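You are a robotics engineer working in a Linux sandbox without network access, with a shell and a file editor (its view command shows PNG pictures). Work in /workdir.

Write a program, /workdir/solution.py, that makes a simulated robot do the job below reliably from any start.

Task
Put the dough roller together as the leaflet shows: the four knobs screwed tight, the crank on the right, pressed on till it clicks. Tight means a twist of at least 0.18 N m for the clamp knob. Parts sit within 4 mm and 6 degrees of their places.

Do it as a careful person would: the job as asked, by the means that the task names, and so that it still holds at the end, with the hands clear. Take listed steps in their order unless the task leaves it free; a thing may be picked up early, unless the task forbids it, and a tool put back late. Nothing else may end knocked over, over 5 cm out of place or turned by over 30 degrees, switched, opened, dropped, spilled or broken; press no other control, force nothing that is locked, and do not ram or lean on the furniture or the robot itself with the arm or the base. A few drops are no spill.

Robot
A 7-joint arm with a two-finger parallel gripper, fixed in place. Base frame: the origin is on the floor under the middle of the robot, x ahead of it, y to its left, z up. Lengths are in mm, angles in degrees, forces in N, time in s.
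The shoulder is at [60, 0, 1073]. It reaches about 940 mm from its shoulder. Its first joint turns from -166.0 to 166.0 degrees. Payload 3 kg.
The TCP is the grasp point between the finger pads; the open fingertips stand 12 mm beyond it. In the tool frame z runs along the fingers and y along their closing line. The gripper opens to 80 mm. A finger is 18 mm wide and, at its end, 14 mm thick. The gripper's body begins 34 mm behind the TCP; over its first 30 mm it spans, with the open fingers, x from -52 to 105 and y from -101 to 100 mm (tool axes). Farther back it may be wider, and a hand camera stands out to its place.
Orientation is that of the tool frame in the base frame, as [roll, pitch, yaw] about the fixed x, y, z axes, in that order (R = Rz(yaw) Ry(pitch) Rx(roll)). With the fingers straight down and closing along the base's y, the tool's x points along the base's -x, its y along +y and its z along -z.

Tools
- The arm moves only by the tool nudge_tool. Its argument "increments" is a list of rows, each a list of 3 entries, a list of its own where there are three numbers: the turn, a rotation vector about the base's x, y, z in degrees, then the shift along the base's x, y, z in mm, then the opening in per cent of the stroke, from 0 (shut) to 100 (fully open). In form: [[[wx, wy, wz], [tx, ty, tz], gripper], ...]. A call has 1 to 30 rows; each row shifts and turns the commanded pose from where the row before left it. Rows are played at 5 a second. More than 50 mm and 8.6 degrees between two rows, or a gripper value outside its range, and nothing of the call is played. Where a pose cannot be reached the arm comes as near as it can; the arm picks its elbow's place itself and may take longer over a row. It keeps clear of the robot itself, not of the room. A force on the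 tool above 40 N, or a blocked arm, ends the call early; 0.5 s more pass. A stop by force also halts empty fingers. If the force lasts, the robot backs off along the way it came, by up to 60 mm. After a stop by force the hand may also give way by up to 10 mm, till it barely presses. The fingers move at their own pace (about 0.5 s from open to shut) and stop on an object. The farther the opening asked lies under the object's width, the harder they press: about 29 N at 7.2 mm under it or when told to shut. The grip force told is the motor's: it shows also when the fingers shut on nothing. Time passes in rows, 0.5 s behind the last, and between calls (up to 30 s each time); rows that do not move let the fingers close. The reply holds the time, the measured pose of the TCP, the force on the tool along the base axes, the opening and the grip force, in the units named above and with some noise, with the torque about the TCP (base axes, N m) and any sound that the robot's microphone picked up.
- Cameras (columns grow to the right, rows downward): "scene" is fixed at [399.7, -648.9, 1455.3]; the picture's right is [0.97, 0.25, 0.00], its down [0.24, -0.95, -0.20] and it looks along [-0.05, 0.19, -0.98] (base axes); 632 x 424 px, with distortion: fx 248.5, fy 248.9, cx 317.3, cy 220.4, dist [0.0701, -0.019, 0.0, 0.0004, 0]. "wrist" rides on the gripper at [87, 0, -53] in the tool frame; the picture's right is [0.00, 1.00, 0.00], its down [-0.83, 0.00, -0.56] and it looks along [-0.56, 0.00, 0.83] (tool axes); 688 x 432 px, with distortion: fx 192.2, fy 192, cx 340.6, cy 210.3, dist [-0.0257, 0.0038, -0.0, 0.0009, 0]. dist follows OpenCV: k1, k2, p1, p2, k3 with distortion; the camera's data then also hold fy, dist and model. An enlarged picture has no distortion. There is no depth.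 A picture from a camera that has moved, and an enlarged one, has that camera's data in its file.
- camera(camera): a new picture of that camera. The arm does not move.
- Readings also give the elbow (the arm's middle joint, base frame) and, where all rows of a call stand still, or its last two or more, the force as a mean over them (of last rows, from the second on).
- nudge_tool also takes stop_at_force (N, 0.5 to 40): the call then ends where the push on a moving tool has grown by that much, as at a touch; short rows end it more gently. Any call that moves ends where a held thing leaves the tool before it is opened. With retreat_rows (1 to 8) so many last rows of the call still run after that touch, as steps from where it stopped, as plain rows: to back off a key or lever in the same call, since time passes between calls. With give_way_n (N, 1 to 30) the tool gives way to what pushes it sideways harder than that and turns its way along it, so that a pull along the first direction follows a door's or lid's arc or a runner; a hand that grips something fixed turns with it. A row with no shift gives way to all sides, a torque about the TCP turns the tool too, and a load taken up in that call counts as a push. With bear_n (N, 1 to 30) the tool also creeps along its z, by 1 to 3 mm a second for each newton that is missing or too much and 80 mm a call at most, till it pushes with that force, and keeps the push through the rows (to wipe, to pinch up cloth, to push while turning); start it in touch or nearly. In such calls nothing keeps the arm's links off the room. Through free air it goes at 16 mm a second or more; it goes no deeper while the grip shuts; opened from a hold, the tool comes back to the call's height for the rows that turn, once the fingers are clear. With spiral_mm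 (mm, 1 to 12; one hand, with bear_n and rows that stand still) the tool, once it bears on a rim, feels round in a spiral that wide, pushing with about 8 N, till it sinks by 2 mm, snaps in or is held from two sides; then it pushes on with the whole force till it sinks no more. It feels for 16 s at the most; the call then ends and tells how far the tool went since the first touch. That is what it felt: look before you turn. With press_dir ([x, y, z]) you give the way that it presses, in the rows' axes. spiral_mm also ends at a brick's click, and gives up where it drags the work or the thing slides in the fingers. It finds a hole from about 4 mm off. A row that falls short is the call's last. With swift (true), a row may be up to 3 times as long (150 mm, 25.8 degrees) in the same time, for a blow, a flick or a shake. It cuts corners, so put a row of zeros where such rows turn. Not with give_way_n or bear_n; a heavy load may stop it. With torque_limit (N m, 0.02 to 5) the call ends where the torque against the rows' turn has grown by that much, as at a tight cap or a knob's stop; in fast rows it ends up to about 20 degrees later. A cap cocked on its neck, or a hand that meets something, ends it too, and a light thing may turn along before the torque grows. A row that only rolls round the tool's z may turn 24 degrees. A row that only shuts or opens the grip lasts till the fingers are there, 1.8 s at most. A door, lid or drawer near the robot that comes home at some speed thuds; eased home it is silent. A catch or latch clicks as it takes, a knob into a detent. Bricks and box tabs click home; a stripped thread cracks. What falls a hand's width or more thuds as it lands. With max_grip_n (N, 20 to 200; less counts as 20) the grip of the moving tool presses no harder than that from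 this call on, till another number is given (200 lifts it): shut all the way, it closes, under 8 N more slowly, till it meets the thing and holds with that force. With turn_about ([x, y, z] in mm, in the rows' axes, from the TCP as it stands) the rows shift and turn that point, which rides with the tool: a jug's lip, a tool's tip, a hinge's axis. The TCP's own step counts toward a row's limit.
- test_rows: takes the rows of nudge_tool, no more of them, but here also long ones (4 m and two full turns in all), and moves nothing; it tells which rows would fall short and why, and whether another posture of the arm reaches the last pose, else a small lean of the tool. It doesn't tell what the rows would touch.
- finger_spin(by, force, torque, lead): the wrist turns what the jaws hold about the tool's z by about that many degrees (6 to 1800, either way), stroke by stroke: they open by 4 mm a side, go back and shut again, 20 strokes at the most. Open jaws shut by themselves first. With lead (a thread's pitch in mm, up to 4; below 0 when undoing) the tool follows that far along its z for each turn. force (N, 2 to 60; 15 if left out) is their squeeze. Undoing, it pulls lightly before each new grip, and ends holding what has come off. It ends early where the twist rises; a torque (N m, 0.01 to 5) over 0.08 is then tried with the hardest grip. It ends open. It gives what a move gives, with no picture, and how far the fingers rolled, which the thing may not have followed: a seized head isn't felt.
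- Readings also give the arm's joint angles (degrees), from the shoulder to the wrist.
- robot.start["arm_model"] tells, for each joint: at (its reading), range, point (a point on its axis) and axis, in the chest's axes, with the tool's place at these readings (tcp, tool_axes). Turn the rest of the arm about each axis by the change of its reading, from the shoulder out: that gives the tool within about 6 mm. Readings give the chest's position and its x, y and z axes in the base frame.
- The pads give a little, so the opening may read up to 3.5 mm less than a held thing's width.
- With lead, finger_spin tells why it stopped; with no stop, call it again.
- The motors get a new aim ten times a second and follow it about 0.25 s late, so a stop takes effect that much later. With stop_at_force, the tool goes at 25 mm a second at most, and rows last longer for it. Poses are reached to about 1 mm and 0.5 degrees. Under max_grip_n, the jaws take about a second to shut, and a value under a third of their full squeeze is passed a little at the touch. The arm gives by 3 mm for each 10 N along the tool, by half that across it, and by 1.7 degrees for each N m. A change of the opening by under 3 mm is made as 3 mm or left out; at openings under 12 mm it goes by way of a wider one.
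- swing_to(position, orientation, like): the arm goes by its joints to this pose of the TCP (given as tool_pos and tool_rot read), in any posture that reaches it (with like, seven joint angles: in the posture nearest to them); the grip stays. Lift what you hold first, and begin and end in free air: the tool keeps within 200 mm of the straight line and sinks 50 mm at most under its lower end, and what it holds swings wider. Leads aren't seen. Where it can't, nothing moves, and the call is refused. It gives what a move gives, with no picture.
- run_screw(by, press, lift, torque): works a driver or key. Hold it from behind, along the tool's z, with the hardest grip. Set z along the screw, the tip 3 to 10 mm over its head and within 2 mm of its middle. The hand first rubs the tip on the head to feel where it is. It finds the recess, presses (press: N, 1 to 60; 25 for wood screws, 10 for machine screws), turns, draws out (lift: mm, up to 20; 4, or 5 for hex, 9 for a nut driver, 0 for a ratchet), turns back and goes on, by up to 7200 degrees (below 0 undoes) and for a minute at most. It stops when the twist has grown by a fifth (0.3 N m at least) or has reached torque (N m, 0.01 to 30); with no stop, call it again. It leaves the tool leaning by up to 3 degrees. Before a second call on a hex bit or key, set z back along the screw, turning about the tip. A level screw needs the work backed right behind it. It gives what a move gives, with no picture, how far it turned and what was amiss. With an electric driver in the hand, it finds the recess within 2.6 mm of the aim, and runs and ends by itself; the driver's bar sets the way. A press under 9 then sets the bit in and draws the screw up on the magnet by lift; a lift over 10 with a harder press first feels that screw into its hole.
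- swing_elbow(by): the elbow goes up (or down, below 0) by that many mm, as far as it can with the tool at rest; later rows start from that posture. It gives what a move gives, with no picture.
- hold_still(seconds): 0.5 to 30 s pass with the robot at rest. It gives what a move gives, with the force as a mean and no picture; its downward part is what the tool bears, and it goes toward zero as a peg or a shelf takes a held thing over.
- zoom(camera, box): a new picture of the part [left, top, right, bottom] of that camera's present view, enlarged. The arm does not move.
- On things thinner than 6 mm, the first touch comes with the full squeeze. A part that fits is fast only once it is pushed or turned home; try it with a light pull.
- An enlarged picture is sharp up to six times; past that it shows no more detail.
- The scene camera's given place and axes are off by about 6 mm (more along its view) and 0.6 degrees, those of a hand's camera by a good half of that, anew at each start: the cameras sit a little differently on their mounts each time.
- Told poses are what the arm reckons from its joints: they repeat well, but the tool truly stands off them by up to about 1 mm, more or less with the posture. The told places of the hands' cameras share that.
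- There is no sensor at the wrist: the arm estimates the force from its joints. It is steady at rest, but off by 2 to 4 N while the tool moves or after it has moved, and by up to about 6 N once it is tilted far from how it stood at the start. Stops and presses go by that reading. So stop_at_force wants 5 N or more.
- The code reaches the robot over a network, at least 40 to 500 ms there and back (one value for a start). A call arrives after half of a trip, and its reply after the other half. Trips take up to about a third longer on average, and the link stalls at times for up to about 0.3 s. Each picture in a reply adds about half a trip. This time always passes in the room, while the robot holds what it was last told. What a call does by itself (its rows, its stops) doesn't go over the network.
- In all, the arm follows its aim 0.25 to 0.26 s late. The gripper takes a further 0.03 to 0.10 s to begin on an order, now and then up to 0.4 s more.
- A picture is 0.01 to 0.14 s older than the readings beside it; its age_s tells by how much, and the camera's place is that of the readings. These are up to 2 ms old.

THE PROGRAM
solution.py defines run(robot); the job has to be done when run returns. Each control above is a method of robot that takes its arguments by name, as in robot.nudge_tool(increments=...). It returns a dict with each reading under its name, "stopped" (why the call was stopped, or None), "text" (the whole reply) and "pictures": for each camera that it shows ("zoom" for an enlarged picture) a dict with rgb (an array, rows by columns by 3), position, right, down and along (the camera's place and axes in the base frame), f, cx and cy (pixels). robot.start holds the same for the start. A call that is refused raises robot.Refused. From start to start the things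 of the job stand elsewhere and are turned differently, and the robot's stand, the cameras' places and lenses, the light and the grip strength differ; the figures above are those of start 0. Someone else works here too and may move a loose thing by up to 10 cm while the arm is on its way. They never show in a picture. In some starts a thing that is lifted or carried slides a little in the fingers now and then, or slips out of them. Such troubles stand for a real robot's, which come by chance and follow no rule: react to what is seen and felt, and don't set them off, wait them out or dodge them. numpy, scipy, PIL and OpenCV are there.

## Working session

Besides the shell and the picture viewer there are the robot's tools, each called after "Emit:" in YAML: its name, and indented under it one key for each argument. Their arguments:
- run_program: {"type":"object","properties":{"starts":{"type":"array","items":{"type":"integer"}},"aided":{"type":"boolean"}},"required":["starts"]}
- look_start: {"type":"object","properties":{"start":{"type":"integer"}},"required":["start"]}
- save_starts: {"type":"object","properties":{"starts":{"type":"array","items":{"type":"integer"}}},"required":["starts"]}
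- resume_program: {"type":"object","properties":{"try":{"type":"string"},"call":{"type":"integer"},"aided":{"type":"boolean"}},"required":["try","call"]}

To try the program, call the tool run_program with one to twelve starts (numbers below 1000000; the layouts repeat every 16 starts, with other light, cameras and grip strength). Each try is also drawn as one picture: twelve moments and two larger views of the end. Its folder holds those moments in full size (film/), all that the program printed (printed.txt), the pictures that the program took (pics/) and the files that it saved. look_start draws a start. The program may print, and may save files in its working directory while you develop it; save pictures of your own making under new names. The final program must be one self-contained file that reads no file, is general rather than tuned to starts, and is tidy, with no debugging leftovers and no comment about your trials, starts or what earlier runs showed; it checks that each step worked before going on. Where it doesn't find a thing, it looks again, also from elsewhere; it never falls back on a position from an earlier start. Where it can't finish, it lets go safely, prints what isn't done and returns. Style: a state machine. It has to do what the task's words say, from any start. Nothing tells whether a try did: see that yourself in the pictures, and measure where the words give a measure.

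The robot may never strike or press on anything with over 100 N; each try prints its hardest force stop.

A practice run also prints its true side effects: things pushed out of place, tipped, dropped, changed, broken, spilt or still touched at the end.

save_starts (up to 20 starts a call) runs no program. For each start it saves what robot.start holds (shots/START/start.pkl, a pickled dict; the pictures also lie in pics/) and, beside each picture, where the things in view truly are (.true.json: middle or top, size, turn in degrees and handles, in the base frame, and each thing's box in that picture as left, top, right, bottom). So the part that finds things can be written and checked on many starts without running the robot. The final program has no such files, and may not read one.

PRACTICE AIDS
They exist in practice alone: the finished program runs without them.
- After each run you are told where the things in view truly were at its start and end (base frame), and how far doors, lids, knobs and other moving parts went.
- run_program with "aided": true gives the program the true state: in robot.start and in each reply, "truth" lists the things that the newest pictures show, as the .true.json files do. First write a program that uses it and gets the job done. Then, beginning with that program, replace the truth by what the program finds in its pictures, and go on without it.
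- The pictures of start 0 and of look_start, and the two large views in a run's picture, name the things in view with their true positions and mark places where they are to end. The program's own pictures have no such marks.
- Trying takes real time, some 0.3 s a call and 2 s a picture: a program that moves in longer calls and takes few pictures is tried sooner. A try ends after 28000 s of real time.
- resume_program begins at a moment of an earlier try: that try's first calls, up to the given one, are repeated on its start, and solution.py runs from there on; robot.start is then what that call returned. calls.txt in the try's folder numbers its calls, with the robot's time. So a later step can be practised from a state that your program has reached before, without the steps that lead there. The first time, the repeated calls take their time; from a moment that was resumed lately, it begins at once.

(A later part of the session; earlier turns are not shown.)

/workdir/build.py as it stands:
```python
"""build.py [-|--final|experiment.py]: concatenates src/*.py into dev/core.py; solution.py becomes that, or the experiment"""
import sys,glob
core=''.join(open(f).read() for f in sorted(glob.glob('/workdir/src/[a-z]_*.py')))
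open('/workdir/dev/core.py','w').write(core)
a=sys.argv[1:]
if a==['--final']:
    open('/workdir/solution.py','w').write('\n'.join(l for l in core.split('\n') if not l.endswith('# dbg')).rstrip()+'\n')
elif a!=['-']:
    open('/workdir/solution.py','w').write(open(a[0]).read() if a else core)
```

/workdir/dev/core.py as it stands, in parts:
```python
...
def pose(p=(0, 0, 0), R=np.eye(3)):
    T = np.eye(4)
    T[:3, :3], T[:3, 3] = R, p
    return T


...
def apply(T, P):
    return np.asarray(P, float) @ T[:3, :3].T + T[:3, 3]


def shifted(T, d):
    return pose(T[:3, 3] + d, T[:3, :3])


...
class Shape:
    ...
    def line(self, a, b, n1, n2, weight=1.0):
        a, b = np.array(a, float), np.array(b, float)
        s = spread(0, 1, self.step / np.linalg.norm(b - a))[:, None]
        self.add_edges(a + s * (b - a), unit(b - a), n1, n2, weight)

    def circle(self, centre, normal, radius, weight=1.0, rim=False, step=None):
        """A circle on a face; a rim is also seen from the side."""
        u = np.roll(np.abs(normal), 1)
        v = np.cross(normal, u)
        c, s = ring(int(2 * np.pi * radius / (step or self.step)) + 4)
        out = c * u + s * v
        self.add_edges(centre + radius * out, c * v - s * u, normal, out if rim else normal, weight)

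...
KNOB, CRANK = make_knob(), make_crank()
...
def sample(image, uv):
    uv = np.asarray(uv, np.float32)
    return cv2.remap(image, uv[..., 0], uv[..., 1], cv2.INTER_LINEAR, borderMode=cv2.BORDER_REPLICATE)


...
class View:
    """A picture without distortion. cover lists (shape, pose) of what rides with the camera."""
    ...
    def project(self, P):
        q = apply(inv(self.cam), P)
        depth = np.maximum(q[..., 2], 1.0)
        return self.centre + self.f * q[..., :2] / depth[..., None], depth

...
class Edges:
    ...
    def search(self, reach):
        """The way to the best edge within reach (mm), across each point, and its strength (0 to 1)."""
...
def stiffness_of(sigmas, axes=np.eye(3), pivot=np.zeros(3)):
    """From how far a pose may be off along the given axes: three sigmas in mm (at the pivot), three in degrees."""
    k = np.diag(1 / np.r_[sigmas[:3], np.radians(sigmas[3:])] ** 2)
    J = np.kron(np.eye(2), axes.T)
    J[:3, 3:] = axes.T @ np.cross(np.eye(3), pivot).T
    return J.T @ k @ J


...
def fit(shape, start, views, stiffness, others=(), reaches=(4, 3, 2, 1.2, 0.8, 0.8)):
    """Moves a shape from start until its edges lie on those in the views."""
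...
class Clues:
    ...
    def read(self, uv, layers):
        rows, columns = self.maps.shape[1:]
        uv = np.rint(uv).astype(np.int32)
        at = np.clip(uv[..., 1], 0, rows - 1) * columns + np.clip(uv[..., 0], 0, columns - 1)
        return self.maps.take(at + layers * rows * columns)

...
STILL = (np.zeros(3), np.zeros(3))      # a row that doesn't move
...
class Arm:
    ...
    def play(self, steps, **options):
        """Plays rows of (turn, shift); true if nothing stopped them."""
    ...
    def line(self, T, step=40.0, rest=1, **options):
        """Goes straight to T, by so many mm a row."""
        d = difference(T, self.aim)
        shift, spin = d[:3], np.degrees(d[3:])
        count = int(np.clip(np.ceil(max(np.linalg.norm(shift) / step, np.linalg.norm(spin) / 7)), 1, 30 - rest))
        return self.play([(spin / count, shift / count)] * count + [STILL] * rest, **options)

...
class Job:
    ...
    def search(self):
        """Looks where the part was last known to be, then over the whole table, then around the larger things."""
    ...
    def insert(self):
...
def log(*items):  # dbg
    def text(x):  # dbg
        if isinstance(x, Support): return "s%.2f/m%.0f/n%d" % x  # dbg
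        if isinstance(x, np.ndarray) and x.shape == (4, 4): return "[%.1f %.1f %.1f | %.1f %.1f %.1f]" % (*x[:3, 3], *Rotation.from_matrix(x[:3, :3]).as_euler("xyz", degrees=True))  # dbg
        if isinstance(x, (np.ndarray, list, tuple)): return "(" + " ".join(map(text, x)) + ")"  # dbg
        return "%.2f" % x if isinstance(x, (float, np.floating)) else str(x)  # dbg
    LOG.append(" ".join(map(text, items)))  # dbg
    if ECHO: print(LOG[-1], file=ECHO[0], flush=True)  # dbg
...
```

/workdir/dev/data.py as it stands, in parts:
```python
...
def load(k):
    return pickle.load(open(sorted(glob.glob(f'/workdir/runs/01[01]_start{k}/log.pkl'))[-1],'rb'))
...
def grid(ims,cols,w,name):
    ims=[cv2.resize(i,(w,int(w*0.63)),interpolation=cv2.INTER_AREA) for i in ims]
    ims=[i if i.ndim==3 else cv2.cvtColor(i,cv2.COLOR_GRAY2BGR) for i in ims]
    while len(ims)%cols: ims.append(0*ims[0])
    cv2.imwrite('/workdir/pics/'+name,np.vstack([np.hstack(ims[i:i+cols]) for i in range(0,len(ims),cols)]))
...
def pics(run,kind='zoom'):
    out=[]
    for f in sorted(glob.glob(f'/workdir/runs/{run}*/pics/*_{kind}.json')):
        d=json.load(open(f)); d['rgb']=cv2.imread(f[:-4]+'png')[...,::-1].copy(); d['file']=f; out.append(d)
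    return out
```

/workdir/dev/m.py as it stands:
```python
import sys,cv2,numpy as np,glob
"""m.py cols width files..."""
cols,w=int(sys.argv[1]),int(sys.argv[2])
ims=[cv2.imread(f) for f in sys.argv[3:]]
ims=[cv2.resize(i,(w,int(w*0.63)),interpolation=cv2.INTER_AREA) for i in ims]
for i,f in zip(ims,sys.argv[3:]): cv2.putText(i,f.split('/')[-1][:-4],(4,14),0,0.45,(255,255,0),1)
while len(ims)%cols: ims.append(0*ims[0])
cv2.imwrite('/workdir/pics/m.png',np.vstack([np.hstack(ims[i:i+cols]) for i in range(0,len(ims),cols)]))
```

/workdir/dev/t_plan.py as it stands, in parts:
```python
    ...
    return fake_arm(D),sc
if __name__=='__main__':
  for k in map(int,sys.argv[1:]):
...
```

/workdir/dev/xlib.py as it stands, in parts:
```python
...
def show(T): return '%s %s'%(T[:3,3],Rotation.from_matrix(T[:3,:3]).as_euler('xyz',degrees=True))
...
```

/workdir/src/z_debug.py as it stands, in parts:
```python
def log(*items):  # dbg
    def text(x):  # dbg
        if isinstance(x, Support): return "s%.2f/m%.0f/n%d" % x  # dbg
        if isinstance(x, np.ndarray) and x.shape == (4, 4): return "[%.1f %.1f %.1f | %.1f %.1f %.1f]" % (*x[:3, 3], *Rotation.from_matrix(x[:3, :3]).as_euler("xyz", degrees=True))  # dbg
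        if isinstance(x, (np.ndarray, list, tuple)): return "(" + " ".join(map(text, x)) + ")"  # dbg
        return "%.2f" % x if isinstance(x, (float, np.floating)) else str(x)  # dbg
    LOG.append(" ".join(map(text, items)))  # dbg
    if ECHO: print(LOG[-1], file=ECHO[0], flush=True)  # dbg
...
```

```bash
cd /workdir && ls runs | tail -3 && grep -v "shot\|route" runs/021_start21/log.txt | cut -c1-170 | sed -n '1,75p'
```

```text
020_start21
021_start16
021_start21
STATE find_frame 1.10 cpu 0 wall 2
frame [615.7 -26.2 737.6 | -0.0 0.0 -96.4] s0.83/m581/n1 err(-4.3 3.8 -2.4)
STATE survey 5.30 cpu 8 wall 13
  large leaflet [74.3 124.5 737.6 | 0.0 0.0 168.4] s0.25/m-60/n1 err(-903.7 212.5 -2.4)
calibrated [619.8 -29.7 740.3 | 0.0 0.0 -96.5] [0.1 5.0 -1.3 | -0.0 -0.0 0.0] s0.90/m3164/n5 err(-0.2 0.3 0.3)
  seen tall block [658.0 -376.2 769.2 | -0.2 0.2 33.0] s0.90/m532/n3 1.00 err(0.0 0.8 0.2)
  seen tall block [696.8 -265.2 769.2 | 0.0 -0.1 84.8] s0.88/m514/n3 1.00 err(-0.2 0.8 0.2)
  seen top block [617.5 -266.5 758.4 | 1.1 2.6 3.7] s0.84/m393/n3 0.93 err(-0.5 0.5 0.4)
  seen top block [556.2 -295.4 758.2 | 0.3 -0.1 98.4] s0.81/m375/n3 0.93 err(0.2 0.6 0.2)
  seen knob [509.0 -349.7 758.1 | 0.0 0.2 0.0] s0.80/m110/n3 0.55 err(0.0 0.3 0.1)
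  seen knob [573.2 -385.6 758.2 | -0.7 -0.7 0.0] s0.81/m93/n2 0.48 err(0.2 0.4 0.2)
  seen knob [625.5 -454.2 755.9 | 1.7 -0.4 -0.0] s0.85/m114/n2 0.75 err(0.5 -0.2 -2.1)
  seen knob [515.0 -440.5 755.9 | 0.9 -0.8 -0.0] s0.80/m97/n2 0.54 err(0.0 -0.5 -2.1)
  seen drive roller [584.8 192.3 768.0 | 0.0 0.0 8.6] s0.75/m687/n3 0.68 err(-1.3 0.7 -0.0)
  seen plain roller [573.2 271.3 768.6 | 0.0 0.2 8.8] s0.73/m482/n3 0.84 err(-0.8 0.3 0.6)
  seen crank [764.5 -436.8 755.5 | 91.0 -2.2 -119.7] s0.74/m305/n3 0.86 err(-0.1 0.6 -0.1)
  large board [610.4 -359.3 740.0 | -0.0 0.0 -90.2] s0.79/m278/n3 err(0.4 0.7 -0.0)
STATE next_step 52.90 cpu 47 wall 92
STATE choose 52.90 cpu 47 wall 92
  seen drive roller [585.0 192.7 767.6 | 0.0 -0.2 8.7] s0.76/m489/n2 0.77 err(-1.1 1.1 -0.4)
  seen plain roller [573.7 271.5 767.8 | 0.0 0.6 8.9] s0.73/m308/n2 0.86 err(-0.3 0.5 -0.2)
  grasp 0.20 [0.0 0.0 2.0 | -180.0 0.0 -180.0] 40 60
STATE pick 90.80 cpu 49 wall 118
  last look s0.72/m221/n1 (0.87 0.43) err(-1.1 1.1 -0.4)
  strayed (-0.24 0.11 -0.07) 0.33
  gripped (-0.13 0.16 0.23) 39.40 of 40
STATE lift 103.70 cpu 49 wall 128
STATE carry 106.50 cpu 49 wall 132
  in hand s0.75/m124/n1 s0.77/m138/n1 moved (0.02 0.01 -0.45 -0.00 0.33 -0.02) w 39.40 err(-0.1 0.5 0.1)
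  insertion 0.00 [0.0 0.0 74.5 | 0.0 0.0 0.0] 0
STATE align 113.30 cpu 50 wall 141
  in hand s0.78/m136/n1 s0.77/m139/n1 moved (-0.07 0.02 -0.11 -0.00 -0.18 -0.06) w 39.40 err(-0.6 0.9 0.3)
  frame s0.90/m259/n1 (0.17 -0.09 -0.13)
STATE insert 114.60 cpu 50 wall 144
  strayed (-0.14 0.06 0.34) 0.22
  entered -7.89 (-1.20 -0.60 -5.90) None
  down 0.31 of 0 (-0.30 -0.70 -1.90) None
STATE release 121.30 cpu 50 wall 151
STATE check 125.30 cpu 50 wall 155
  examined drive roller s0.83/m610/n2 (0.17 -0.61 -0.43) 0.24 err(-0.8 0.3 -0.7)
STATE next_step 133.10 cpu 51 wall 162
STATE choose 133.10 cpu 51 wall 162
  seen tall block [658.0 -376.0 769.7 | 0.2 -0.0 33.1] s0.96/m397/n2 1.00 err(0.0 1.0 0.7)
  seen tall block [697.0 -264.8 769.3 | 0.1 -0.3 84.9] s0.90/m375/n2 1.00 err(0.0 1.2 0.3)
  seen top block [617.9 -266.3 758.8 | -0.2 0.3 4.0] s0.95/m301/n2 0.88 err(-0.1 0.7 0.8)
  seen top block [556.0 -295.3 758.7 | 0.2 -0.7 98.6] s0.95/m191/n1 0.97 err(0.0 0.7 0.7)
  seen crank [764.8 -438.3 755.2 | 92.5 -4.0 -122.2] s0.79/m140/n1 0.90 err(-0.0 1.0 -0.5)
  seen knob [625.3 -453.1 758.5 | -0.6 0.5 0.0] s0.64/m51/n2 0.82 err(0.3 0.9 0.5)
  seen knob [509.0 -349.6 758.8 | -1.4 -0.3 0.0] s0.74/m45/n1 0.90 err(-0.0 0.4 0.8)
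  seen knob [572.7 -385.0 757.9 | -1.6 -1.8 0.0] s0.68/m34/n1 0.81 err(-0.3 1.0 -0.1)
  grasp 0.01 [0.0 0.0 17.0 | 180.0 0.0 90.0] 16 36
STATE pick 140.60 cpu 53 wall 171
  last look s0.98/m159/n1 (0.49 0.16) err(0.0 1.0 0.7)
  strayed (-0.25 0.19 0.09) 0.17
  gripped (0.69 -0.01 -0.40) 15.60 of 16
STATE lift 155.60 cpu 53 wall 183
STATE carry 158.40 cpu 53 wall 188
  in hand s0.97/m151/n1 s0.97/m151/n1 moved (0.88 0.09 0.35 0.14 -0.38 -0.06) w 15.60 err(0.6 0.8 0.6)
  insertion 0.02 [-88.0 0.0 95.5 | 0.0 0.0 0.0] 0
STATE align 167.30 cpu 54 wall 205
  in hand s0.99/m155/n1 s0.99/m155/n1 moved (0.09 -0.01 0.00 -0.03 0.01 -0.00) w 15.60 err(-0.6 0.5 0.6)
  frame s0.92/m245/n1 (-0.08 -0.24 0.08)
STATE insert 168.30 cpu 55 wall 208
  strayed (-0.16 0.23 0.08) 0.34
  entered -7.73 (-0.20 0.60 -3.10) None
  down 0.67 of 0 (-2.30 -0.50 3.90) None
STATE release 176.70 cpu 55 wall 222
STATE check 180.40 cpu 55 wall 225
  examined tall block s0.90/m234/n2 (-0.47 0.26 0.51) 0.25 err(-1.0 0.2 0.3)
STATE next_step 188.20 cpu 56 wall 233
STATE choose 188.20 cpu 56 wall 233
  seen tall block [696.9 -264.9 769.4 | 0.1 -0.3 84.8] s0.95/m392/n2 1.00 err(-0.1 1.1 0.4)
  seen top block [617.9 -266.2 758.8 | -0.1 0.2 4.1] s0.96/m296/n2 0.92 err(-0.1 0.8 0.8)
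  seen crank [765.5 -438.7 753.8 | 90.1 -3.6 -121.4] s0.80/m140/n1 0.81 err(0.7 0.1 -0.6)
  grasp 0.02 [0.0 0.0 17.0 | 180.0 0.0 90.0] 16 36
```

```bash
cd /workdir && for k in 21 16; do echo == $k; grep -n "in hand\|frame s\|strayed\|entered\|pull\|spun\|SETBACK\|examined\|HEARD\|push\|STATE tighten\|STATE lift" runs/021_start$k/log.txt | awk '/examined top/{n++} n>=2' | cut -c1-150 | sed -n '2,62p'; break; done
```

```text
== 21
278:  strayed (0.25 -0.01 -0.32) 0.16
280:STATE lift 417.20 cpu 79 wall 511
282:  in hand s0.55/m11/n1 s0.55/m11/n1 moved (-1.32 0.03 0.62 -0.03 -1.94 -0.00) w 24.80 err(1.2 1.4 -0.3)
287:  in hand s0.56/m13/n1 s0.56/m13/n1 moved (-0.43 0.02 0.32 -0.01 -0.65 -0.00) w 24.80 err(1.4 0.7 0.0)
288:  frame s0.71/m8/n1 (0.05 0.03 0.01)
291:  strayed (-0.07 0.04 -0.21) 0.13
292:  entered -0.79 (1.20 -0.70 0.50) stopped in row 4: the force on the tool changed by as much as was asked; the commanded pose now lies on the row'
294:  pull False 6.40 (0.50 0.00 -0.80)
295:SETBACK the knob didn't catch the thread
298:  in hand s0.53/m9/n1 s0.53/m9/n1 moved (-0.81 0.10 0.08 -0.01 -0.70 -0.00) w 24.50 err(0.7 0.4 -0.2)
302:  in hand s0.54/m10/n1 s0.54/m10/n1 moved (-0.40 0.09 0.26 -0.00 -0.09 -0.01) w 24.50 err(1.2 0.5 -0.4)
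303:  frame s0.79/m8/n1 (0.17 0.01 0.04)
306:  strayed (-0.03 -0.11 0.31) 0.57
307:  entered 0.39 (-0.60 -1.20 -0.70) stopped in row 5: the force on the tool changed by as much as was asked; the commanded pose now lies on the row
309:  pull False 5.90 (-0.80 -1.30 -2.30)
310:SETBACK the knob didn't catch the thread
313:  in hand s0.47/m2/n1 s0.50/m6/n1 moved (-1.29 0.00 0.03 0.00 2.44 0.00) w 24.10 err(0.1 0.9 -0.2)
318:  in hand s0.53/m9/n1 s0.54/m10/n1 moved (0.08 -0.04 -0.28 -0.02 3.87 0.01) w 24.10 err(-1.2 1.1 0.5)
319:  frame s0.90/m16/n1 (-0.11 -0.02 0.03)
322:  in hand s0.53/m8/n1 s0.53/m8/n1 moved (-0.46 0.02 0.47 -0.02 0.70 -0.00) w 24.10 err(-0.0 1.8 -0.1)
323:  frame s0.74/m9/n1 (0.03 -0.02 0.00)
326:  in hand s0.52/m7/n1 s0.52/m7/n1 moved (-0.23 0.01 0.20 -0.04 -0.20 0.00) w 24.10 err(1.4 1.1 -0.6)
327:  frame s0.73/m11/n1 (0.09 -0.07 0.02)
330:  strayed (-0.04 -0.45 0.11) 0.20
331:  entered -0.09 (-3.50 2.40 5.90) None
333:  pull True 0.00 (-1.30 0.80 -1.00)
334:STATE tighten 476.90 cpu 85 wall 616
335:  strayed (-0.42 -0.18 -0.12) 0.33
336:  spun 1020.00 -3.08 None ()
337:  spun 814.00 -4.28 the twist at the wrist rose to the torque asked for ()
338:  spun 0.00 -4.18 the twist at the wrist rose to the torque asked for ()
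341:  examined knob s0.63/m46/n2 (-0.15 -0.56 0.14) 0.43 err(-0.7 1.0 -0.1)
358:  strayed (-0.37 0.18 -0.05) 0.27
360:STATE lift 651.80 cpu 87 wall 938
362:  in hand s0.57/m14/n1 s0.57/m14/n1 moved (-0.34 0.16 -0.16 -0.02 -2.14 0.00) w 25.20 err(0.3 0.4 0.4)
367:  in hand s0.55/m12/n1 s0.55/m12/n1 moved (-0.22 0.04 0.19 -0.00 -0.82 -0.00) w 25.20 err(0.0 0.5 0.2)
368:  frame s0.96/m13/n1 (0.03 0.14 0.01)
371:  strayed (-0.17 0.18 0.27) 0.37
372:  entered -0.38 (0.90 -0.30 -1.50) stopped in row 4: the force on the tool changed by as much as was asked; the commanded pose now lies on the row
374:  pull True 0.20 (0.30 -0.90 0.10)
375:STATE tighten 669.30 cpu 88 wall 968
376:  spun 1010.00 -2.68 None ()
377:  spun 870.00 -5.58 the twist at the wrist rose to the torque asked for ()
378:  spun 1.00 -5.58 the twist at the wrist rose to the torque asked for ()
381:  examined knob s0.67/m56/n2 (-0.27 -0.54 0.18) 0.05 err(0.0 0.1 -0.0)
397:  strayed (-0.03 0.35 0.18) 0.18
399:STATE lift 840.20 cpu 90 wall 1254
401:  in hand s0.55/m11/n1 s0.56/m12/n1 moved (-0.21 0.11 1.86 -0.01 1.64 -0.00) w 23.50 err(0.6 1.8 0.1)
406:  in hand s0.59/m15/n1 s0.59/m15/n1 moved (-0.37 -0.02 0.28 -0.02 -0.03 0.00) w 23.50 err(0.6 -0.5 -0.4)
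407:  frame s0.99/m13/n1 (-0.04 0.08 -0.02)
410:  strayed (0.05 0.12 -0.30) 0.13
411:  entered -0.90 (-1.00 -1.10 -1.20) stopped in row 5: the force on the tool changed by as much as was asked; the commanded pose now lies on the ro
413:  pull False 5.90 (-0.60 -1.50 -3.70)
414:SETBACK the knob didn't catch the thread
417:  in hand s0.58/m14/n1 s0.58/m14/n1 moved (-0.15 0.03 0.11 -0.03 -0.26 0.00) w 23.50 err(0.6 -0.5 0.1)
421:  in hand s0.59/m15/n1 s0.59/m15/n1 moved (-0.02 -0.00 0.05 -0.03 -0.18 0.00) w 23.50 err(0.3 -0.7 0.1)
422:  frame s0.99/m18/n1 (-0.09 0.02 -0.02)
425:  in hand s0.58/m14/n1 s0.58/m14/n1 moved (-0.17 0.04 0.18 -0.03 0.02 -0.00) w 23.50 err(0.6 2.2 0.3)
426:  frame s0.94/m247/n1 (-0.85 0.46 0.10)
429:  in hand s0.53/m9/n1 s0.58/m14/n1 moved (1.44 -0.03 -1.02 0.03 0.06 0.00) w 23.50 err(-0.1 0.2 1.0)
430:  frame s0.97/m16/n1 (-0.17 0.07 -0.04)
```

```bash
cd /workdir && sed -i 's/^    LOG.append(" ".join(map(text, items)))/    LOG.append(" ".join(map(text, items)))/' src/z_debug.py; for k in 21 16; do echo == $k; awk '/examined top/{n++} n>=2' runs/021_start$k/log.txt | grep "entered\|pull\|SETBACK the fr\|spun.*twist\|push\|HEARD\|slipped\|gripped" | sed 's/the force on the tool changed by as much as was asked.*/F/; s/the twist at.*/T/; s/stopped in row/r/' | tr '\n' ';' | sed 's/  */ /g'; echo; done; grep -m1 "stopped in row" runs/021_start21/log.txt | cut -c1-400; grep -h "40 N\|above" runs/021_start21/log.txt | cut -c1-400; grep large runs/021_start16/log.txt
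```

```text
== 21
 gripped (-0.40 0.00 -0.12) 24.80 of 25.50; entered -0.79 (1.20 -0.70 0.50) r 4: F; pull False 6.40 (0.50 0.00 -0.80); entered 0.39 (-0.60 -1.20 -0.70) r 5: F; pull False 5.90 (-0.80 -1.30 -2.30); entered -0.09 (-3.50 2.40 5.90) None; pull True 0.00 (-1.30 0.80 -1.00); spun 814.00 -4.28 T; spun 0.00 -4.18 T; gripped (0.09 -0.09 0.16) 25.20 of 25.50; entered -0.38 (0.90 -0.30 -1.50) r 4: F; pull True 0.20 (0.30 -0.90 0.10); spun 870.00 -5.58 T; spun 1.00 -5.58 T; gripped (-0.04 -0.13 -0.01) 23.50 of 25.50; entered -0.90 (-1.00 -1.10 -1.20) r 5: F; pull False 5.90 (-0.60 -1.50 -3.70); entered -0.67 (-1.40 -0.50 -4.50) r 3: F; pull False 7.40 (-2.30 -1.60 -1.80); entered 0.57 (2.70 -0.40 -2.20) r 4: the force on the tool passed its limit at 40 N (the readings are from after the stop); the commanded pose is now the measured one; pull False 6.60 (1.80 0.10 -2.80); entered -0.91 (-0.50 -0.60 -0.80) r 5: F; pull False 6.50 (-1.40 0.40 -2.50); gripped (-0.11 0.46 0.15) 25.20 of 25.50; entered 0.66 (-1.40 -1.10 0.10) r 5: F; pull False 5.70 (-1.90 -0.70 -1.50); entered -0.13 (-0.60 0.70 1.50) r 5: F; pull False 5.70 (-0.50 1.20 -1.60); entered 0.23 (-3.70 1.00 5.00) None; pull True 0.40 (-0.10 -0.90 -2.10); spun 671.00 -9.78 T; spun 12.00 -9.58 T; gripped (-0.06 0.15 0.00) 23.50 of 25.50;SETBACK the frame isn't where it was; entered 0.70 (-1.70 0.20 5.60) None; pull False 2.40 (1.00 -0.30 -2.20); entered -0.43 (-2.00 1.20 3.10) None; pull True 0.20 (-0.40 -0.40 -0.80); spun 821.00 -7.88 T; spun 1.00 -7.68 T; gripped (-0.34 0.16 0.32) 57.50 of 56.30; entered -8.38 (-2.50 -1.20 -2.40) None; push 1.72 (-0.60 -0.90 -2.10) None False; HEARD heard: snap; push -0.70 (-1.90 -3.50 -1.10) None True;
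== 16
 gripped (-0.44 -0.38 -0.01) 23.70 of 25.50; entered -0.90 (1.10 -1.00 0.70) r 5: F; pull False 6.70 (1.80 1.70 -1.00); entered -1.08 (-0.50 0.60 0.50) r 6: F; pull False 6.60 (-0.30 1.50 -0.90); entered -1.29 (1.50 0.10 -4.20) r 4: F; pull False 8.30 (0.30 2.30 -2.00); entered -1.19 (0.10 0.50 -0.30) r 6: F; pull False 6.50 (-0.70 -1.30 -0.70); gripped (0.15 -0.25 -0.33) 23.70 of 25.50; entered -1.21 (-1.30 -0.50 -0.30) r 5: F; pull False 6.80 (0.90 1.10 -0.50); entered -1.55 (-0.90 1.60 0.10) r 6: F; pull True 0.40 (0.10 1.30 -1.10); spun 866.00 -5.61 T; spun 1.00 -5.41 T; spun 77.00 -5.51 T; gripped (-0.51 -0.22 -0.12) 25.20 of 25.50; entered -0.82 (-0.70 2.70 -1.40) r 5: F; pull False 6.30 (-3.50 0.10 -0.50); entered -1.04 (-2.20 0.00 -0.10) r 5: F; pull True 0.20 (-0.50 0.90 -1.30); spun 906.00 -7.61 T; spun 44.00 -7.41 T; gripped (0.57 0.09 -0.01) 25.20 of 25.50; entered -0.25 (-1.90 1.60 -0.10) r 5: F; pull False 6.30 (-2.10 0.40 -0.70); entered -0.89 (1.30 -0.70 -2.40) r 5: F; pull False 6.10 (-2.20 1.20 -2.20); entered 0.01 (0.50 4.60 4.30) None; pull True 0.00 (-2.40 1.00 1.60); spun 840.00 -7.51 T; spun 0.00 -7.41 T; gripped (-0.25 0.04 -0.05) 23.70 of 25.50; entered -0.84 (-3.60 -1.70 2.30) None; pull True 0.10 (-3.00 2.20 -2.00); spun 866.00 -6.91 T; spun 1.00 -6.91 T; gripped (-0.09 -0.28 0.04) 57.50 of 56.30;SETBACK the crank has slipped out of the fingers; gripped (-0.54 -0.28 0.22) 18.80 of 20; HEARD heard: thud;SETBACK the crank has slipped out of the fingers; gripped (0.39 -0.18 -0.36) 57.50 of 56.30; HEARD heard: thud;SETBACK the crank has slipped out of the fingers; gripped (-0.43 0.61 -0.21) 57.50 of 56.30; entered -7.87 (-1.50 0.00 -0.20) None; push 2.52 (-0.40 0.20 -1.70) None False; HEARD heard: snap; push -1.86 (-2.30 1.60 0.30) None True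;
  entered -0.79 (1.20 -0.70 0.50) stopped in row 4: the force on the tool changed by as much as was asked; the commanded pose now lies on the row's line, as far along as the tool got
  entered 0.57 (2.70 -0.40 -2.20) stopped in row 4: the force on the tool passed its limit at 40 N (the readings are from after the stop); the commanded pose is now the measured one
  large leaflet [812.7 -673.3 747.8 | -0.0 0.0 37.0] s0.28/m-103/n2 err(-28.3 -66.3 7.8)
  large board [283.8 -650.4 739.8 | -0.0 0.0 -135.1] s0.86/m369/n3 err(0.8 0.6 -0.2)
```

```bash
cd /workdir && awk '/spun/{n++} n>=13' runs/021_start16/log.txt | grep -v "strayed\|seen\|STATE next\|spun" | cut -c1-150 | sed -n '4,62p'
```

```text
    shot 99 check
    shot 100 check
STATE choose 1352.90 cpu 103 wall 2223
  route up 0.00 down 0.00 to [158.3 -740.3 882.2 | 180.0 -25.0 14.2]
  route up 0.00 down 0.00 to [254.5 -716.0 908.7 | 180.0 15.0 14.2]
    shot 101 near
    shot 102 near
  grasp 1.89 [56.0 7.0 42.4 | 90.0 0.0 0.0] 56.30 76.30
STATE pick 1359.00 cpu 105 wall 2230
  route up 0.00 down 0.00 to [217.8 -696.3 829.6 | 179.8 2.1 149.1]
  last look s0.76/m116/n1 (1.19 0.68) err(0.7 0.2 -0.3)
    shot 103 last
  gripped (-0.09 -0.28 0.04) 57.50 of 56.30
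STATE lift 1373.80 cpu 106 wall 2240
SETBACK the crank has slipped out of the fingers
STATE recover 1376.50 cpu 106 wall 2244
STATE search 1376.50 cpu 106 wall 2244
  route up 0.00 down 0.00 to [337.3 -692.2 963.8 | -180.0 -25.0 -165.8]
  route up 0.00 down 0.00 to [182.6 -731.3 977.8 | -180.0 15.0 -165.8]
    shot 104 search
    shot 105 search
STATE choose 1382.20 cpu 109 wall 2252
  route up 0.00 down 0.00 to [234.1 -720.6 908.2 | 180.0 15.0 -165.4]
  route up 0.00 down 0.00 to [330.1 -695.6 881.7 | 180.0 -25.0 -165.4]
    shot 106 near
    shot 107 near
  grasp 2.41 [56.0 6.0 40.0 | 90.0 90.0 0.0] 20 27
STATE pick 1391.20 cpu 111 wall 2260
  route up 0.00 down 0.00 to [222.1 -697.3 828.0 | -177.6 -0.1 -121.7]
  last look s0.84/m156/n1 (0.97 0.44) err(1.1 1.3 -0.7)
    shot 108 last
  gripped (-0.54 -0.28 0.22) 18.80 of 20
STATE lift 1403.50 cpu 111 wall 2269
STATE carry 1406.40 cpu 111 wall 2272
  in hand s0.88/m146/n1 s0.88/m147/n1 moved (0.49 0.30 -0.64 -0.37 -0.36 0.10) w 18.80 err(0.7 0.5 0.6)
    shot 109 held
  insertion 0.66 [103.0 0.0 74.5 | 90.0 15.0 90.0] 0
  route up 111.63 down 130.00 to [618.1 -493.2 804.7 | -164.6 -0.4 146.0]
  HEARD heard: thud
SETBACK the crank has slipped out of the fingers
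STATE recover 1409.00 cpu 112 wall 2276
STATE search 1409.00 cpu 112 wall 2276
  route up 0.00 down 0.00 to [255.9 -700.9 984.6 | -180.0 -5.0 -120.5]
  route up 0.00 down 0.00 to [232.4 -660.2 977.6 | -180.0 15.0 104.5]
    shot 110 search
    shot 111 search
STATE choose 1416.40 cpu 114 wall 2283
  route up 0.00 down 0.00 to [151.3 -672.2 903.9 | 180.0 15.0 97.6]
  route up 0.00 down 0.00 to [138.7 -686.1 903.9 | -180.0 15.0 -172.4]
    shot 112 near
    shot 113 near
  grasp 2.01 [56.0 7.0 42.4 | -90.0 0.0 -180.0] 56.30 76.30
STATE pick 1425.00 cpu 118 wall 2293
  route up 0.00 down 0.00 to [165.0 -667.7 829.5 | 179.6 6.6 -106.3]
  last look s0.68/m82/n1 (0.87 0.74) err(0.6 0.6 -0.3)
    shot 114 last
  gripped (0.39 -0.18 -0.36) 57.50 of 56.30
STATE lift 1439.30 cpu 118 wall 2302
STATE carry 1442.20 cpu 118 wall 2306
```

```bash
cd /workdir && awk '/spun/{n++} n>=13' runs/021_start16/log.txt | grep -v "strayed\|seen\|STATE next\|spun" | cut -c1-150 | sed -n '63,100p' | grep -v "shot\|route up 0"; awk '$2>1438 && $2<1446' runs/021_start16/calls.txt | cut -c1-100; cd runs/021_start16; python3 ../../dev/m.py 3 500 s103*.jpg s104*.jpg s109*.jpg s110*.jpg s115*.jpg s117*.jpg; grep -o "1373.*" calls.txt | head -3
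```

```text
  in hand s0.77/m115/n1 s0.77/m116/n1 moved (0.15 0.74 -1.51 0.43 0.38 0.62) w 57.50 err(0.2 -0.5 0.3)
  insertion 0.20 [103.0 0.0 74.5 | 90.0 15.0 90.0] 0
  route up 111.36 down 130.00 to [619.9 -493.5 806.0 | 179.4 -14.6 -123.4]
  HEARD heard: thud
SETBACK the crank has slipped out of the fingers
STATE recover 1445.00 cpu 119 wall 2310
STATE search 1445.00 cpu 119 wall 2310
STATE choose 1451.20 cpu 122 wall 2318
  grasp 2.38 [56.0 7.0 42.4 | -90.0 0.0 -180.0] 56.30 63.30
STATE pick 1461.30 cpu 124 wall 2328
  last look s0.71/m95/n1 (1.05 0.38) err(1.7 0.2 -0.4)
  gripped (-0.43 0.61 -0.21) 57.50 of 56.30
STATE lift 1473.90 cpu 124 wall 2336
STATE carry 1476.80 cpu 124 wall 2339
  in hand s0.76/m109/n1 s0.76/m110/n1 moved (0.95 0.19 -0.44 -0.55 -0.42 -0.23) w 57.50 err(0.0 0.3 0.8)
  insertion 0.22 [103.0 0.0 74.5 | 90.0 15.0 90.0] 0
  route up 119.32 down 130.00 to [620.7 -492.6 806.5 | -179.4 -15.4 -124.3]
STATE align 1484.90 cpu 125 wall 2350
  in hand s0.74/m102/n1 s0.74/m103/n1 moved (0.07 -0.13 -0.13 0.03 0.12 -0.20) w 57.50 err(0.1 0.4 0.7)
  frame s0.68/m41/n1 (-0.24 0.66 0.02)
STATE insert 1485.90 cpu 126 wall 2353
  entered -7.87 (-1.50 0.00 -0.20) None
STATE click_on 1491.20 cpu 126 wall 2359
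  push 2.52 (-0.40 0.20 -1.70) None False
  HEARD heard: snap
593 1438.1 s nudge_tool
594 1439.3 s nudge_tool
595 1440.8 s nudge_tool
596 1442.2 s nudge_tool
597 1442.5 s zoom
598 1445.0 s nudge_tool
1373.8 s nudge_tool
```

View /workdir/pics/m.png

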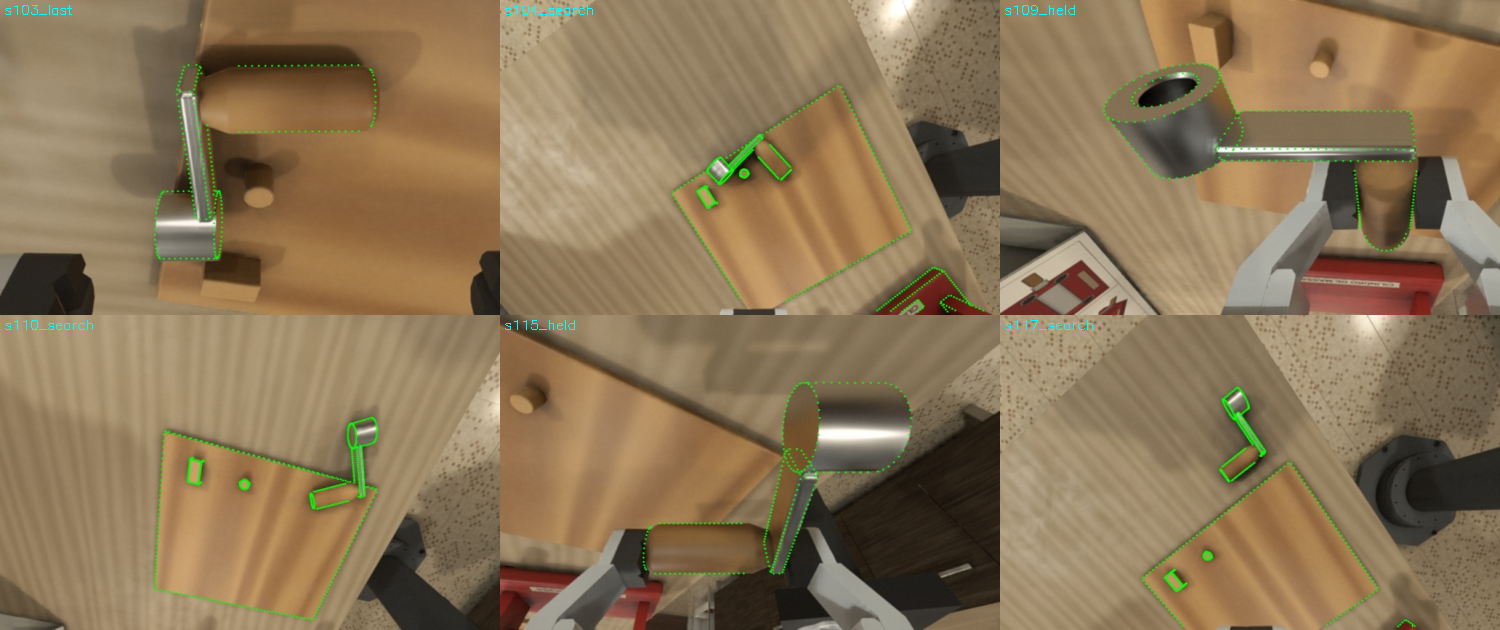

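```bash
cd /workdir && sed -n '289,290p' runs/021_start21/log.txt; awk '$2>426 && $2<434' runs/021_start21/calls.txt; cat > dev/e9.py <<'E'
import sys
sys.path.insert(0,'/workdir/dev')
from data import *
def boot(robot,k=21):
    st=dict(load(k)['start'])
    class R2:
        start=st
        def __getattr__(s,k): return getattr(robot,k)
    return Arm(R2())
def run(robot):
    arm=boot(robot); arm.opening=0; T0=arm.tool; z0=T0[2,3]-9
    def pull():
        s=arm.tool; arm.line(shifted(arm.aim,5*Z),step=1.0,stop_at_force=7); return bool(arm.reply['stopped'])
    def st(): return 'z%.1f xy%s F%.0f'%(arm.tool[2,3]-z0,(arm.tool-T0)[:2,3].round(1),arm.reply['contact_force'][2])
    for dx,dy,mode in [(0,0,'bear4'),(0,0,'turn4'),(1.2,0,'bear4'),(-1.2,0,'bear4'),(0,1.2,'bear4'),(0,-1.2,'bear4'),(2.2,0,'bear4'),(-2.2,0,'bear4'),(2.2,0,'give'),(-2.2,0,'give'),(0,2.2,'turn4'),(0,-2.2,'spiral'),(0,3.2,'spiral')]:
        T=shifted(T0,(dx,dy,0)); arm.line(T); t0=arm.reply['t']
        arm.line(shifted(T,-7.5*Z),step=2.5); out=[st()]
        if mode=='bear4': arm.play([STILL]*8,bear_n=5)
        if mode=='give': arm.play([STILL]*10,bear_n=6,give_way_n=2)
        if mode=='turn4': arm.play([STILL]*4+[(-7*Z,0*Z)]*8+[STILL],bear_n=5)
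        if mode=='spiral': arm.play([STILL]*5,bear_n=6,spiral_mm=3)
        out+=[st(),str(arm.reply['stopped'])[:60],'%.0fs'%(arm.reply['t']-t0)]; ok=pull(); out.append('CAUGHT' if ok else 'free')
        if ok:
            for k in range(6):
                arm.play([(20*Z,0.07*Z)]*3+[STILL]); 
                if not pull(): break
            out.append('undone after %d w%.1f'%(k+1,arm.width))
            arm.line(shifted(arm.tool,6*Z))
        print(dx,dy,mode,*out,flush=True)
E
python3 build.py dev/e9.py
```

```text
    shot 53 align
STATE insert 427.30 cpu 80 wall 526
269 426.3 s nudge_tool
270 427.3 s nudge_tool
271 427.4 s zoom
272 428.9 s nudge_tool
273 430.3 s nudge_tool
274 431.8 s nudge_tool
275 433.8 s nudge_tool
```

Emit:
resume_program:
  try: "021_start21"
  call: 271
  aided: true

```text
start 21: the program ran to its end; ended at 540 s after 63 calls; force stops 0; side effects: wj knob3 is still touched; picture: runs/022_start21/film.png
truly, at the start (base frame, mm): roller frame middle [620.0, -30.0, 812.0], turned -97.0 degrees; drive roller middle [595.0, 193.0, 768.0], turned -82.0 degrees; plain roller middle [574.0, 271.0, 768.0], turned -82.0 degrees; tall bearing block middle [697.0, -266.0, 769.0], turned -95.0 degrees; top bearing block middle [556.0, -296.0, 758.0], turned -82.0 degrees; tall bearing block middle [658.0, -377.0, 769.0], turned 33.0 degrees; top bearing block middle [618.0, -267.0, 758.0], turned -176.0 degrees; clamp knob middle [509.0, -350.0, 758.0], turned 3.0 degrees; clamp knob middle [515.0, -440.0, 758.0], turned -90.0 degrees; clamp knob middle [573.0, -386.0, 758.0], turned -90.0 degrees; clamp knob middle [625.0, -454.0, 758.0], turned 33.0 degrees; crank middle [720.0, -443.0, 756.0], turned -121.0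 degrees; parts board middle [610.0, -360.0, 751.0], turned -90.0 degrees
truly, at the end (base frame, mm): roller frame middle [620.0, -29.0, 812.0], turned -96.0 degrees; drive roller middle [619.0, -38.0, 815.0], turned 174.0 degrees; plain roller middle [620.0, -28.0, 857.0], turned 174.0 degrees; tall bearing block middle [610.0, -116.0, 836.0], turned -96.0 degrees; top bearing block middle [629.0, 58.0, 867.0], turned 84.0 degrees; tall bearing block middle [629.0, 59.0, 836.0], turned -96.0 degrees; top bearing block middle [611.0, -116.0, 867.0], turned 84.0 degrees; clamp knob middle [509.0, -350.0, 758.0], turned 2.0 degrees; clamp knob middle [515.0, -440.0, 758.0], turned -90.0 degrees; clamp knob middle [573.0, -386.0, 758.0], turned -90.0 degrees; clamp knob middle [657.0, 56.0, 904.0], turned -1.0 degrees; crank middle [720.0, -443.0, 756.0], turned -121.0 degrees; roller cradle middle [590.0, 233.0, 747.0], turned -82.0 degrees; leaflet middle [978.0, -88.0, 873.0], turned -90.0 degrees
0 0 bear4 z1.5 xy[0.1 0.2] F-1 z-0.6 xy[0.3 0.1] F6 None 4s free
0 0 turn4 z-0.3 xy[-0.8  0.3] F3 z-0.7 xy[-0.5  1. ] F7 None 5s free
1.2 0 bear4 z-0.1 xy[-0.8  0. ] F2 z-0.1 xy[-0.7  0. ] F5 None 4s CAUGHT undone after 1 w23.5
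-1.2 0 bear4 z1.4 xy[ 0.3 -0.5] F-2 z0.1 xy[ 0.2 -0.1] F5 None 4s free
0 1.2 bear4 z0.3 xy[-0.5  0.3] F5 z0.3 xy[-0.5  0.3] F5 None 4s free
0 -1.2 bear4 z0.5 xy[-0.1  0.3] F2 z0.5 xy[-0.2  0.3] F6 None 4s free
2.2 0 bear4 z1.0 xy[ 2.4 -1. ] F2 z1.0 xy[ 2.4 -1. ] F6 None 4s CAUGHT undone after 1 w24.5
-2.2 0 bear4 z1.1 xy[-2.6 -0.7] F-0 z1.1 xy[-2.4 -0.6] F6 None 4s free
2.2 0 give z0.6 xy[1.6 0.4] F3 z0.6 xy[1.6 0.4] F5 None 4s free
-2.2 0 give z0.6 xy[-2.5  2.2] F5 z0.6 xy[-2.5  2.3] F7 None 4s free
0 2.2 turn4 z0.5 xy[-1.4  2. ] F5 z0.3 xy[-0.9  2.7] F4 None 5s free
0 -2.2 spiral z1.0 xy[ 0.4 -3.5] F2 z0.5 xy[-0.7  2. ] F-2 stopped in row 5: it sank and bears again, or is held from t 9s free
0 3.2 spiral z2.6 xy[0.5 2.2] F0 z2.6 xy[0.4 2.2] F-2 stopped in row 5: it sank and bears again, or is held from t 6s CAUGHT undone after 1 w23.5
```

```bash
cd /workdir && ls runs/021_start21/pics | head -14 | tr '\n' ' '; python3 dev/m.py 2 640 $(ls runs/021_start21/pics/*zoom.png | sed -n '4,5p') $(ls runs/021_start16/pics/*zoom.png | sed -n '4,5p')
```

```text
000_scene.json 000_scene.png 000_wrist.json 000_wrist.png 002_zoom.json 002_zoom.png 003_zoom.json 003_zoom.png 006_zoom.json 006_zoom.png 010_zoom.json 010_zoom.png 011_zoom.json 011_zoom.png 
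```

```bash
cd /workdir/runs/021_start21 && cp /workdir/pics/m.png /workdir/pics/leaf.png && ls s05[0-9]*.jpg | tr '\n' ' ' && python3 ../../dev/m.py 2 688 s053*.jpg s056*.jpg ../021_start21/pics/271_zoom.png s050*.jpg
```

```text
s050_near.jpg s051_last.jpg s052_held.jpg s053_align.jpg s054_held.jpg s055_align.jpg s056_held.jpg s057_align.jpg s058_align.jpg s059_align.jpg [ WARN:0@0.015] global loadsave.cpp:275 findDecoder imread_('../021_start21/pics/271_zoom.png'): can't open/read file: check file path/integrity
Traceback (most recent call last):
  File "/workdir/runs/021_start21/../../dev/m.py", line 5, in <module>
    ims=[cv2.resize(i,(w,int(w*0.63)),interpolation=cv2.INTER_AREA) for i in ims]
         ~~~~~~~~~~^^^^^^^^^^^^^^^^^^^^^^^^^^^^^^^^^^^^^^^^^^^^^^^^
cv2.error: OpenCV(4.12.0) /io/opencv/modules/imgproc/src/resize.cpp:4208: error: (-215:Assertion failed) !ssize.empty() in function 'resize'
```

```bash
cd /workdir && cat > /tmp/a.py <<'E'
import sys; sys.path.insert(0,'/workdir/dev')
from data import *
P=pics('021_start21'); s=cv2.imread('/workdir/runs/021_start21/s053_align.jpg').astype(float)
def find(name):
    s=cv2.imread('/workdir/runs/021_start21/'+name).astype(float)
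    return min((p for p in P if p['rgb'].shape==s.shape),key=lambda p:np.abs(p['rgb'][::8,::8,::-1]-s[::8,::8]).mean())
a,b=find('s053_align.jpg'),find('s052_held.jpg'); print(a['file'],b['file'],a['f'],b['f'])
g=lambda im:np.uint8(255*(im/255.)**0.55)
grid([cv2.imread('/workdir/runs/021_start21/s053_align.jpg'),cv2.imread('/workdir/runs/021_start21/s052_held.jpg')[60:380,90:600],g(a['rgb'][...,::-1]),g(b['rgb'][60:380,90:600,::-1])],2,760,'m.png')
E
python3 /tmp/a.py
```

```text
/workdir/runs/021_start21/pics/308_zoom.json /workdir/runs/021_start21/pics/303_zoom.json 471.7 609.5
```

View /workdir/pics/m.png

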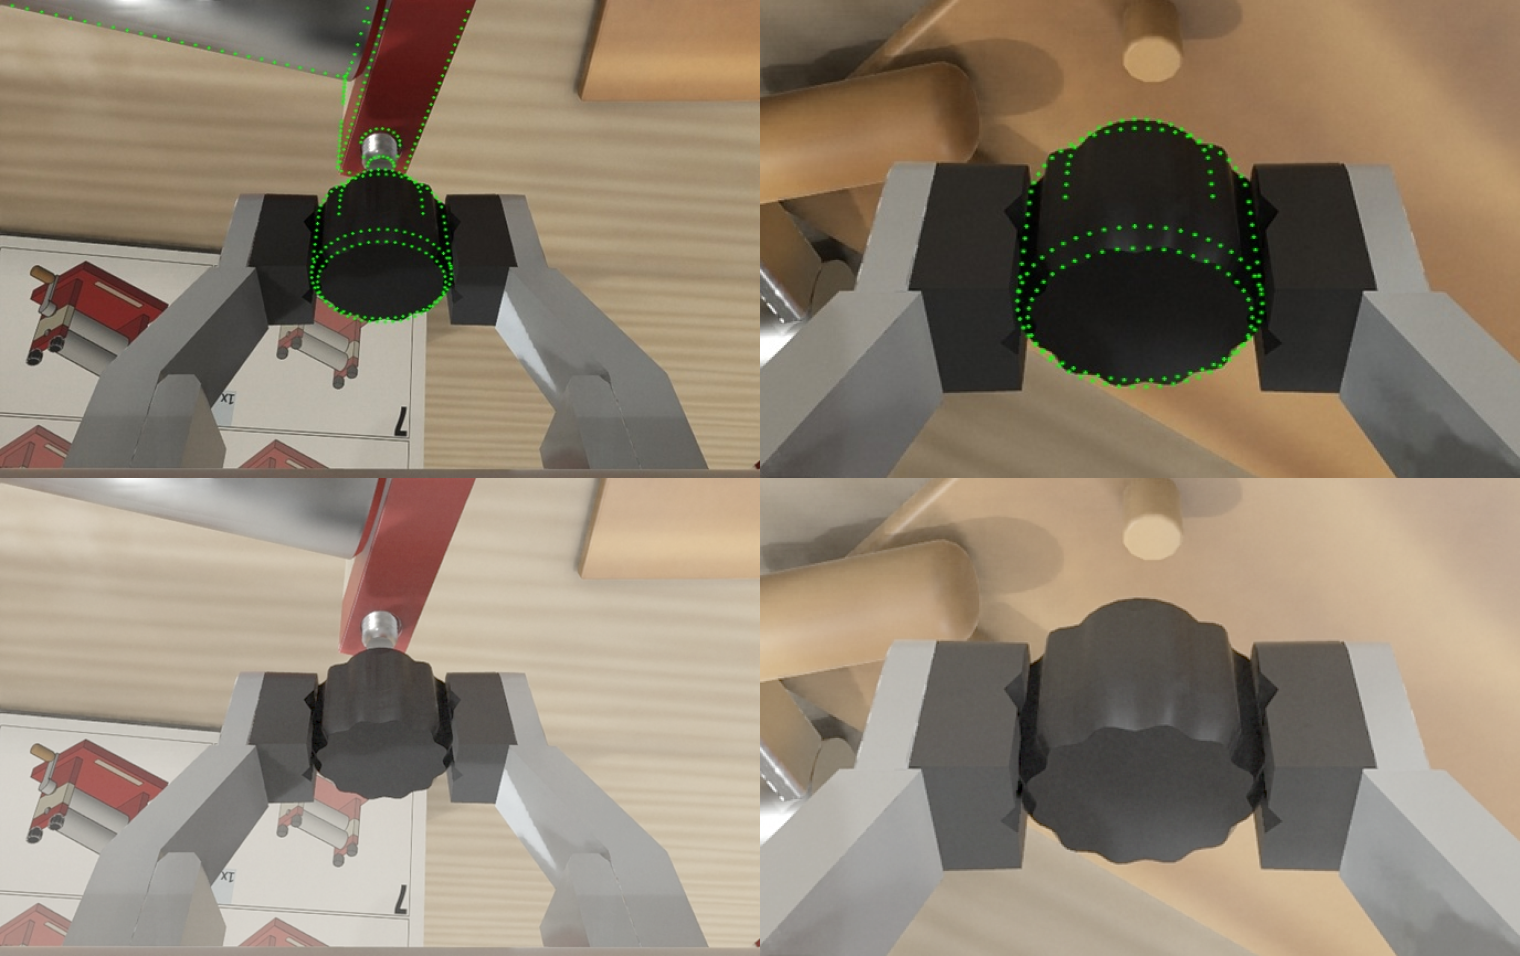

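```bash
cd /workdir && cat > dev/t_knob.py <<'E'
from data import *
import core,re
def runviews(run):
    """all wrist zoom views of a run, by shot name"""
    P=[p for p in pics(run)]; L=open(glob.glob(f'/workdir/runs/{run}*/log.txt')[0]).read()
    m=re.search(r'calibrated \[(.*?)\] \[(.*?)\]',L)
    def ps(t):
        v=[float(x) for x in t.replace('|','').split()]; return pose(v[:3],Rotation.from_euler('xyz',v[3:],degrees=True).as_matrix())
    F,C=ps(m[1]),ps(m[2]); small=[cv2.resize(p['rgb'][...,::-1],(43,27),interpolation=cv2.INTER_AREA).astype(float) for p in P]; out={}
    for f in sorted(glob.glob(f'/workdir/runs/{run}*/s*.jpg')):
        s=cv2.resize(cv2.imread(f),(43,27),interpolation=cv2.INTER_AREA)
        out[f.split('/')[-1][:-4]]=P[int(np.argmin([np.median(np.abs(x-s))+0.2*np.abs(x-s).mean() for x in small]))]
    return F,C,out,L
if __name__=='__main__':
    F,C,S,L=runviews('021_start21')
    V=[View(S[n],C) for n in ('s049_near','s050_near','s051_last')]
    T=fit(KNOB,pose((625,-454,758)),V,stiffness_of((3,3,3,.01,.01,.01))); print(show(T))
    ims=[]
    for v in V:
        g=np.mgrid[-16:16:400j,-16:16:400j].transpose(1,2,0); P=apply(T,np.dstack([g,0*g[...,0]+10]))
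        im=sample(v.rgb,v.project(P)[0]); im=np.uint8(255*(im/255.)**0.55)[...,::-1].copy()
        for r in (11,12,13): cv2.circle(im,(200,200),int(r*12.5),(0,255,0),1) if r!=12 else 0
        ims.append(im)
    cv2.imwrite('/workdir/pics/m.png',np.hstack(ims))
E
cd dev && python3 t_knob.py
```

```text
[ 625.02 -453.24  758.72] [-0.  0. -0.]
```

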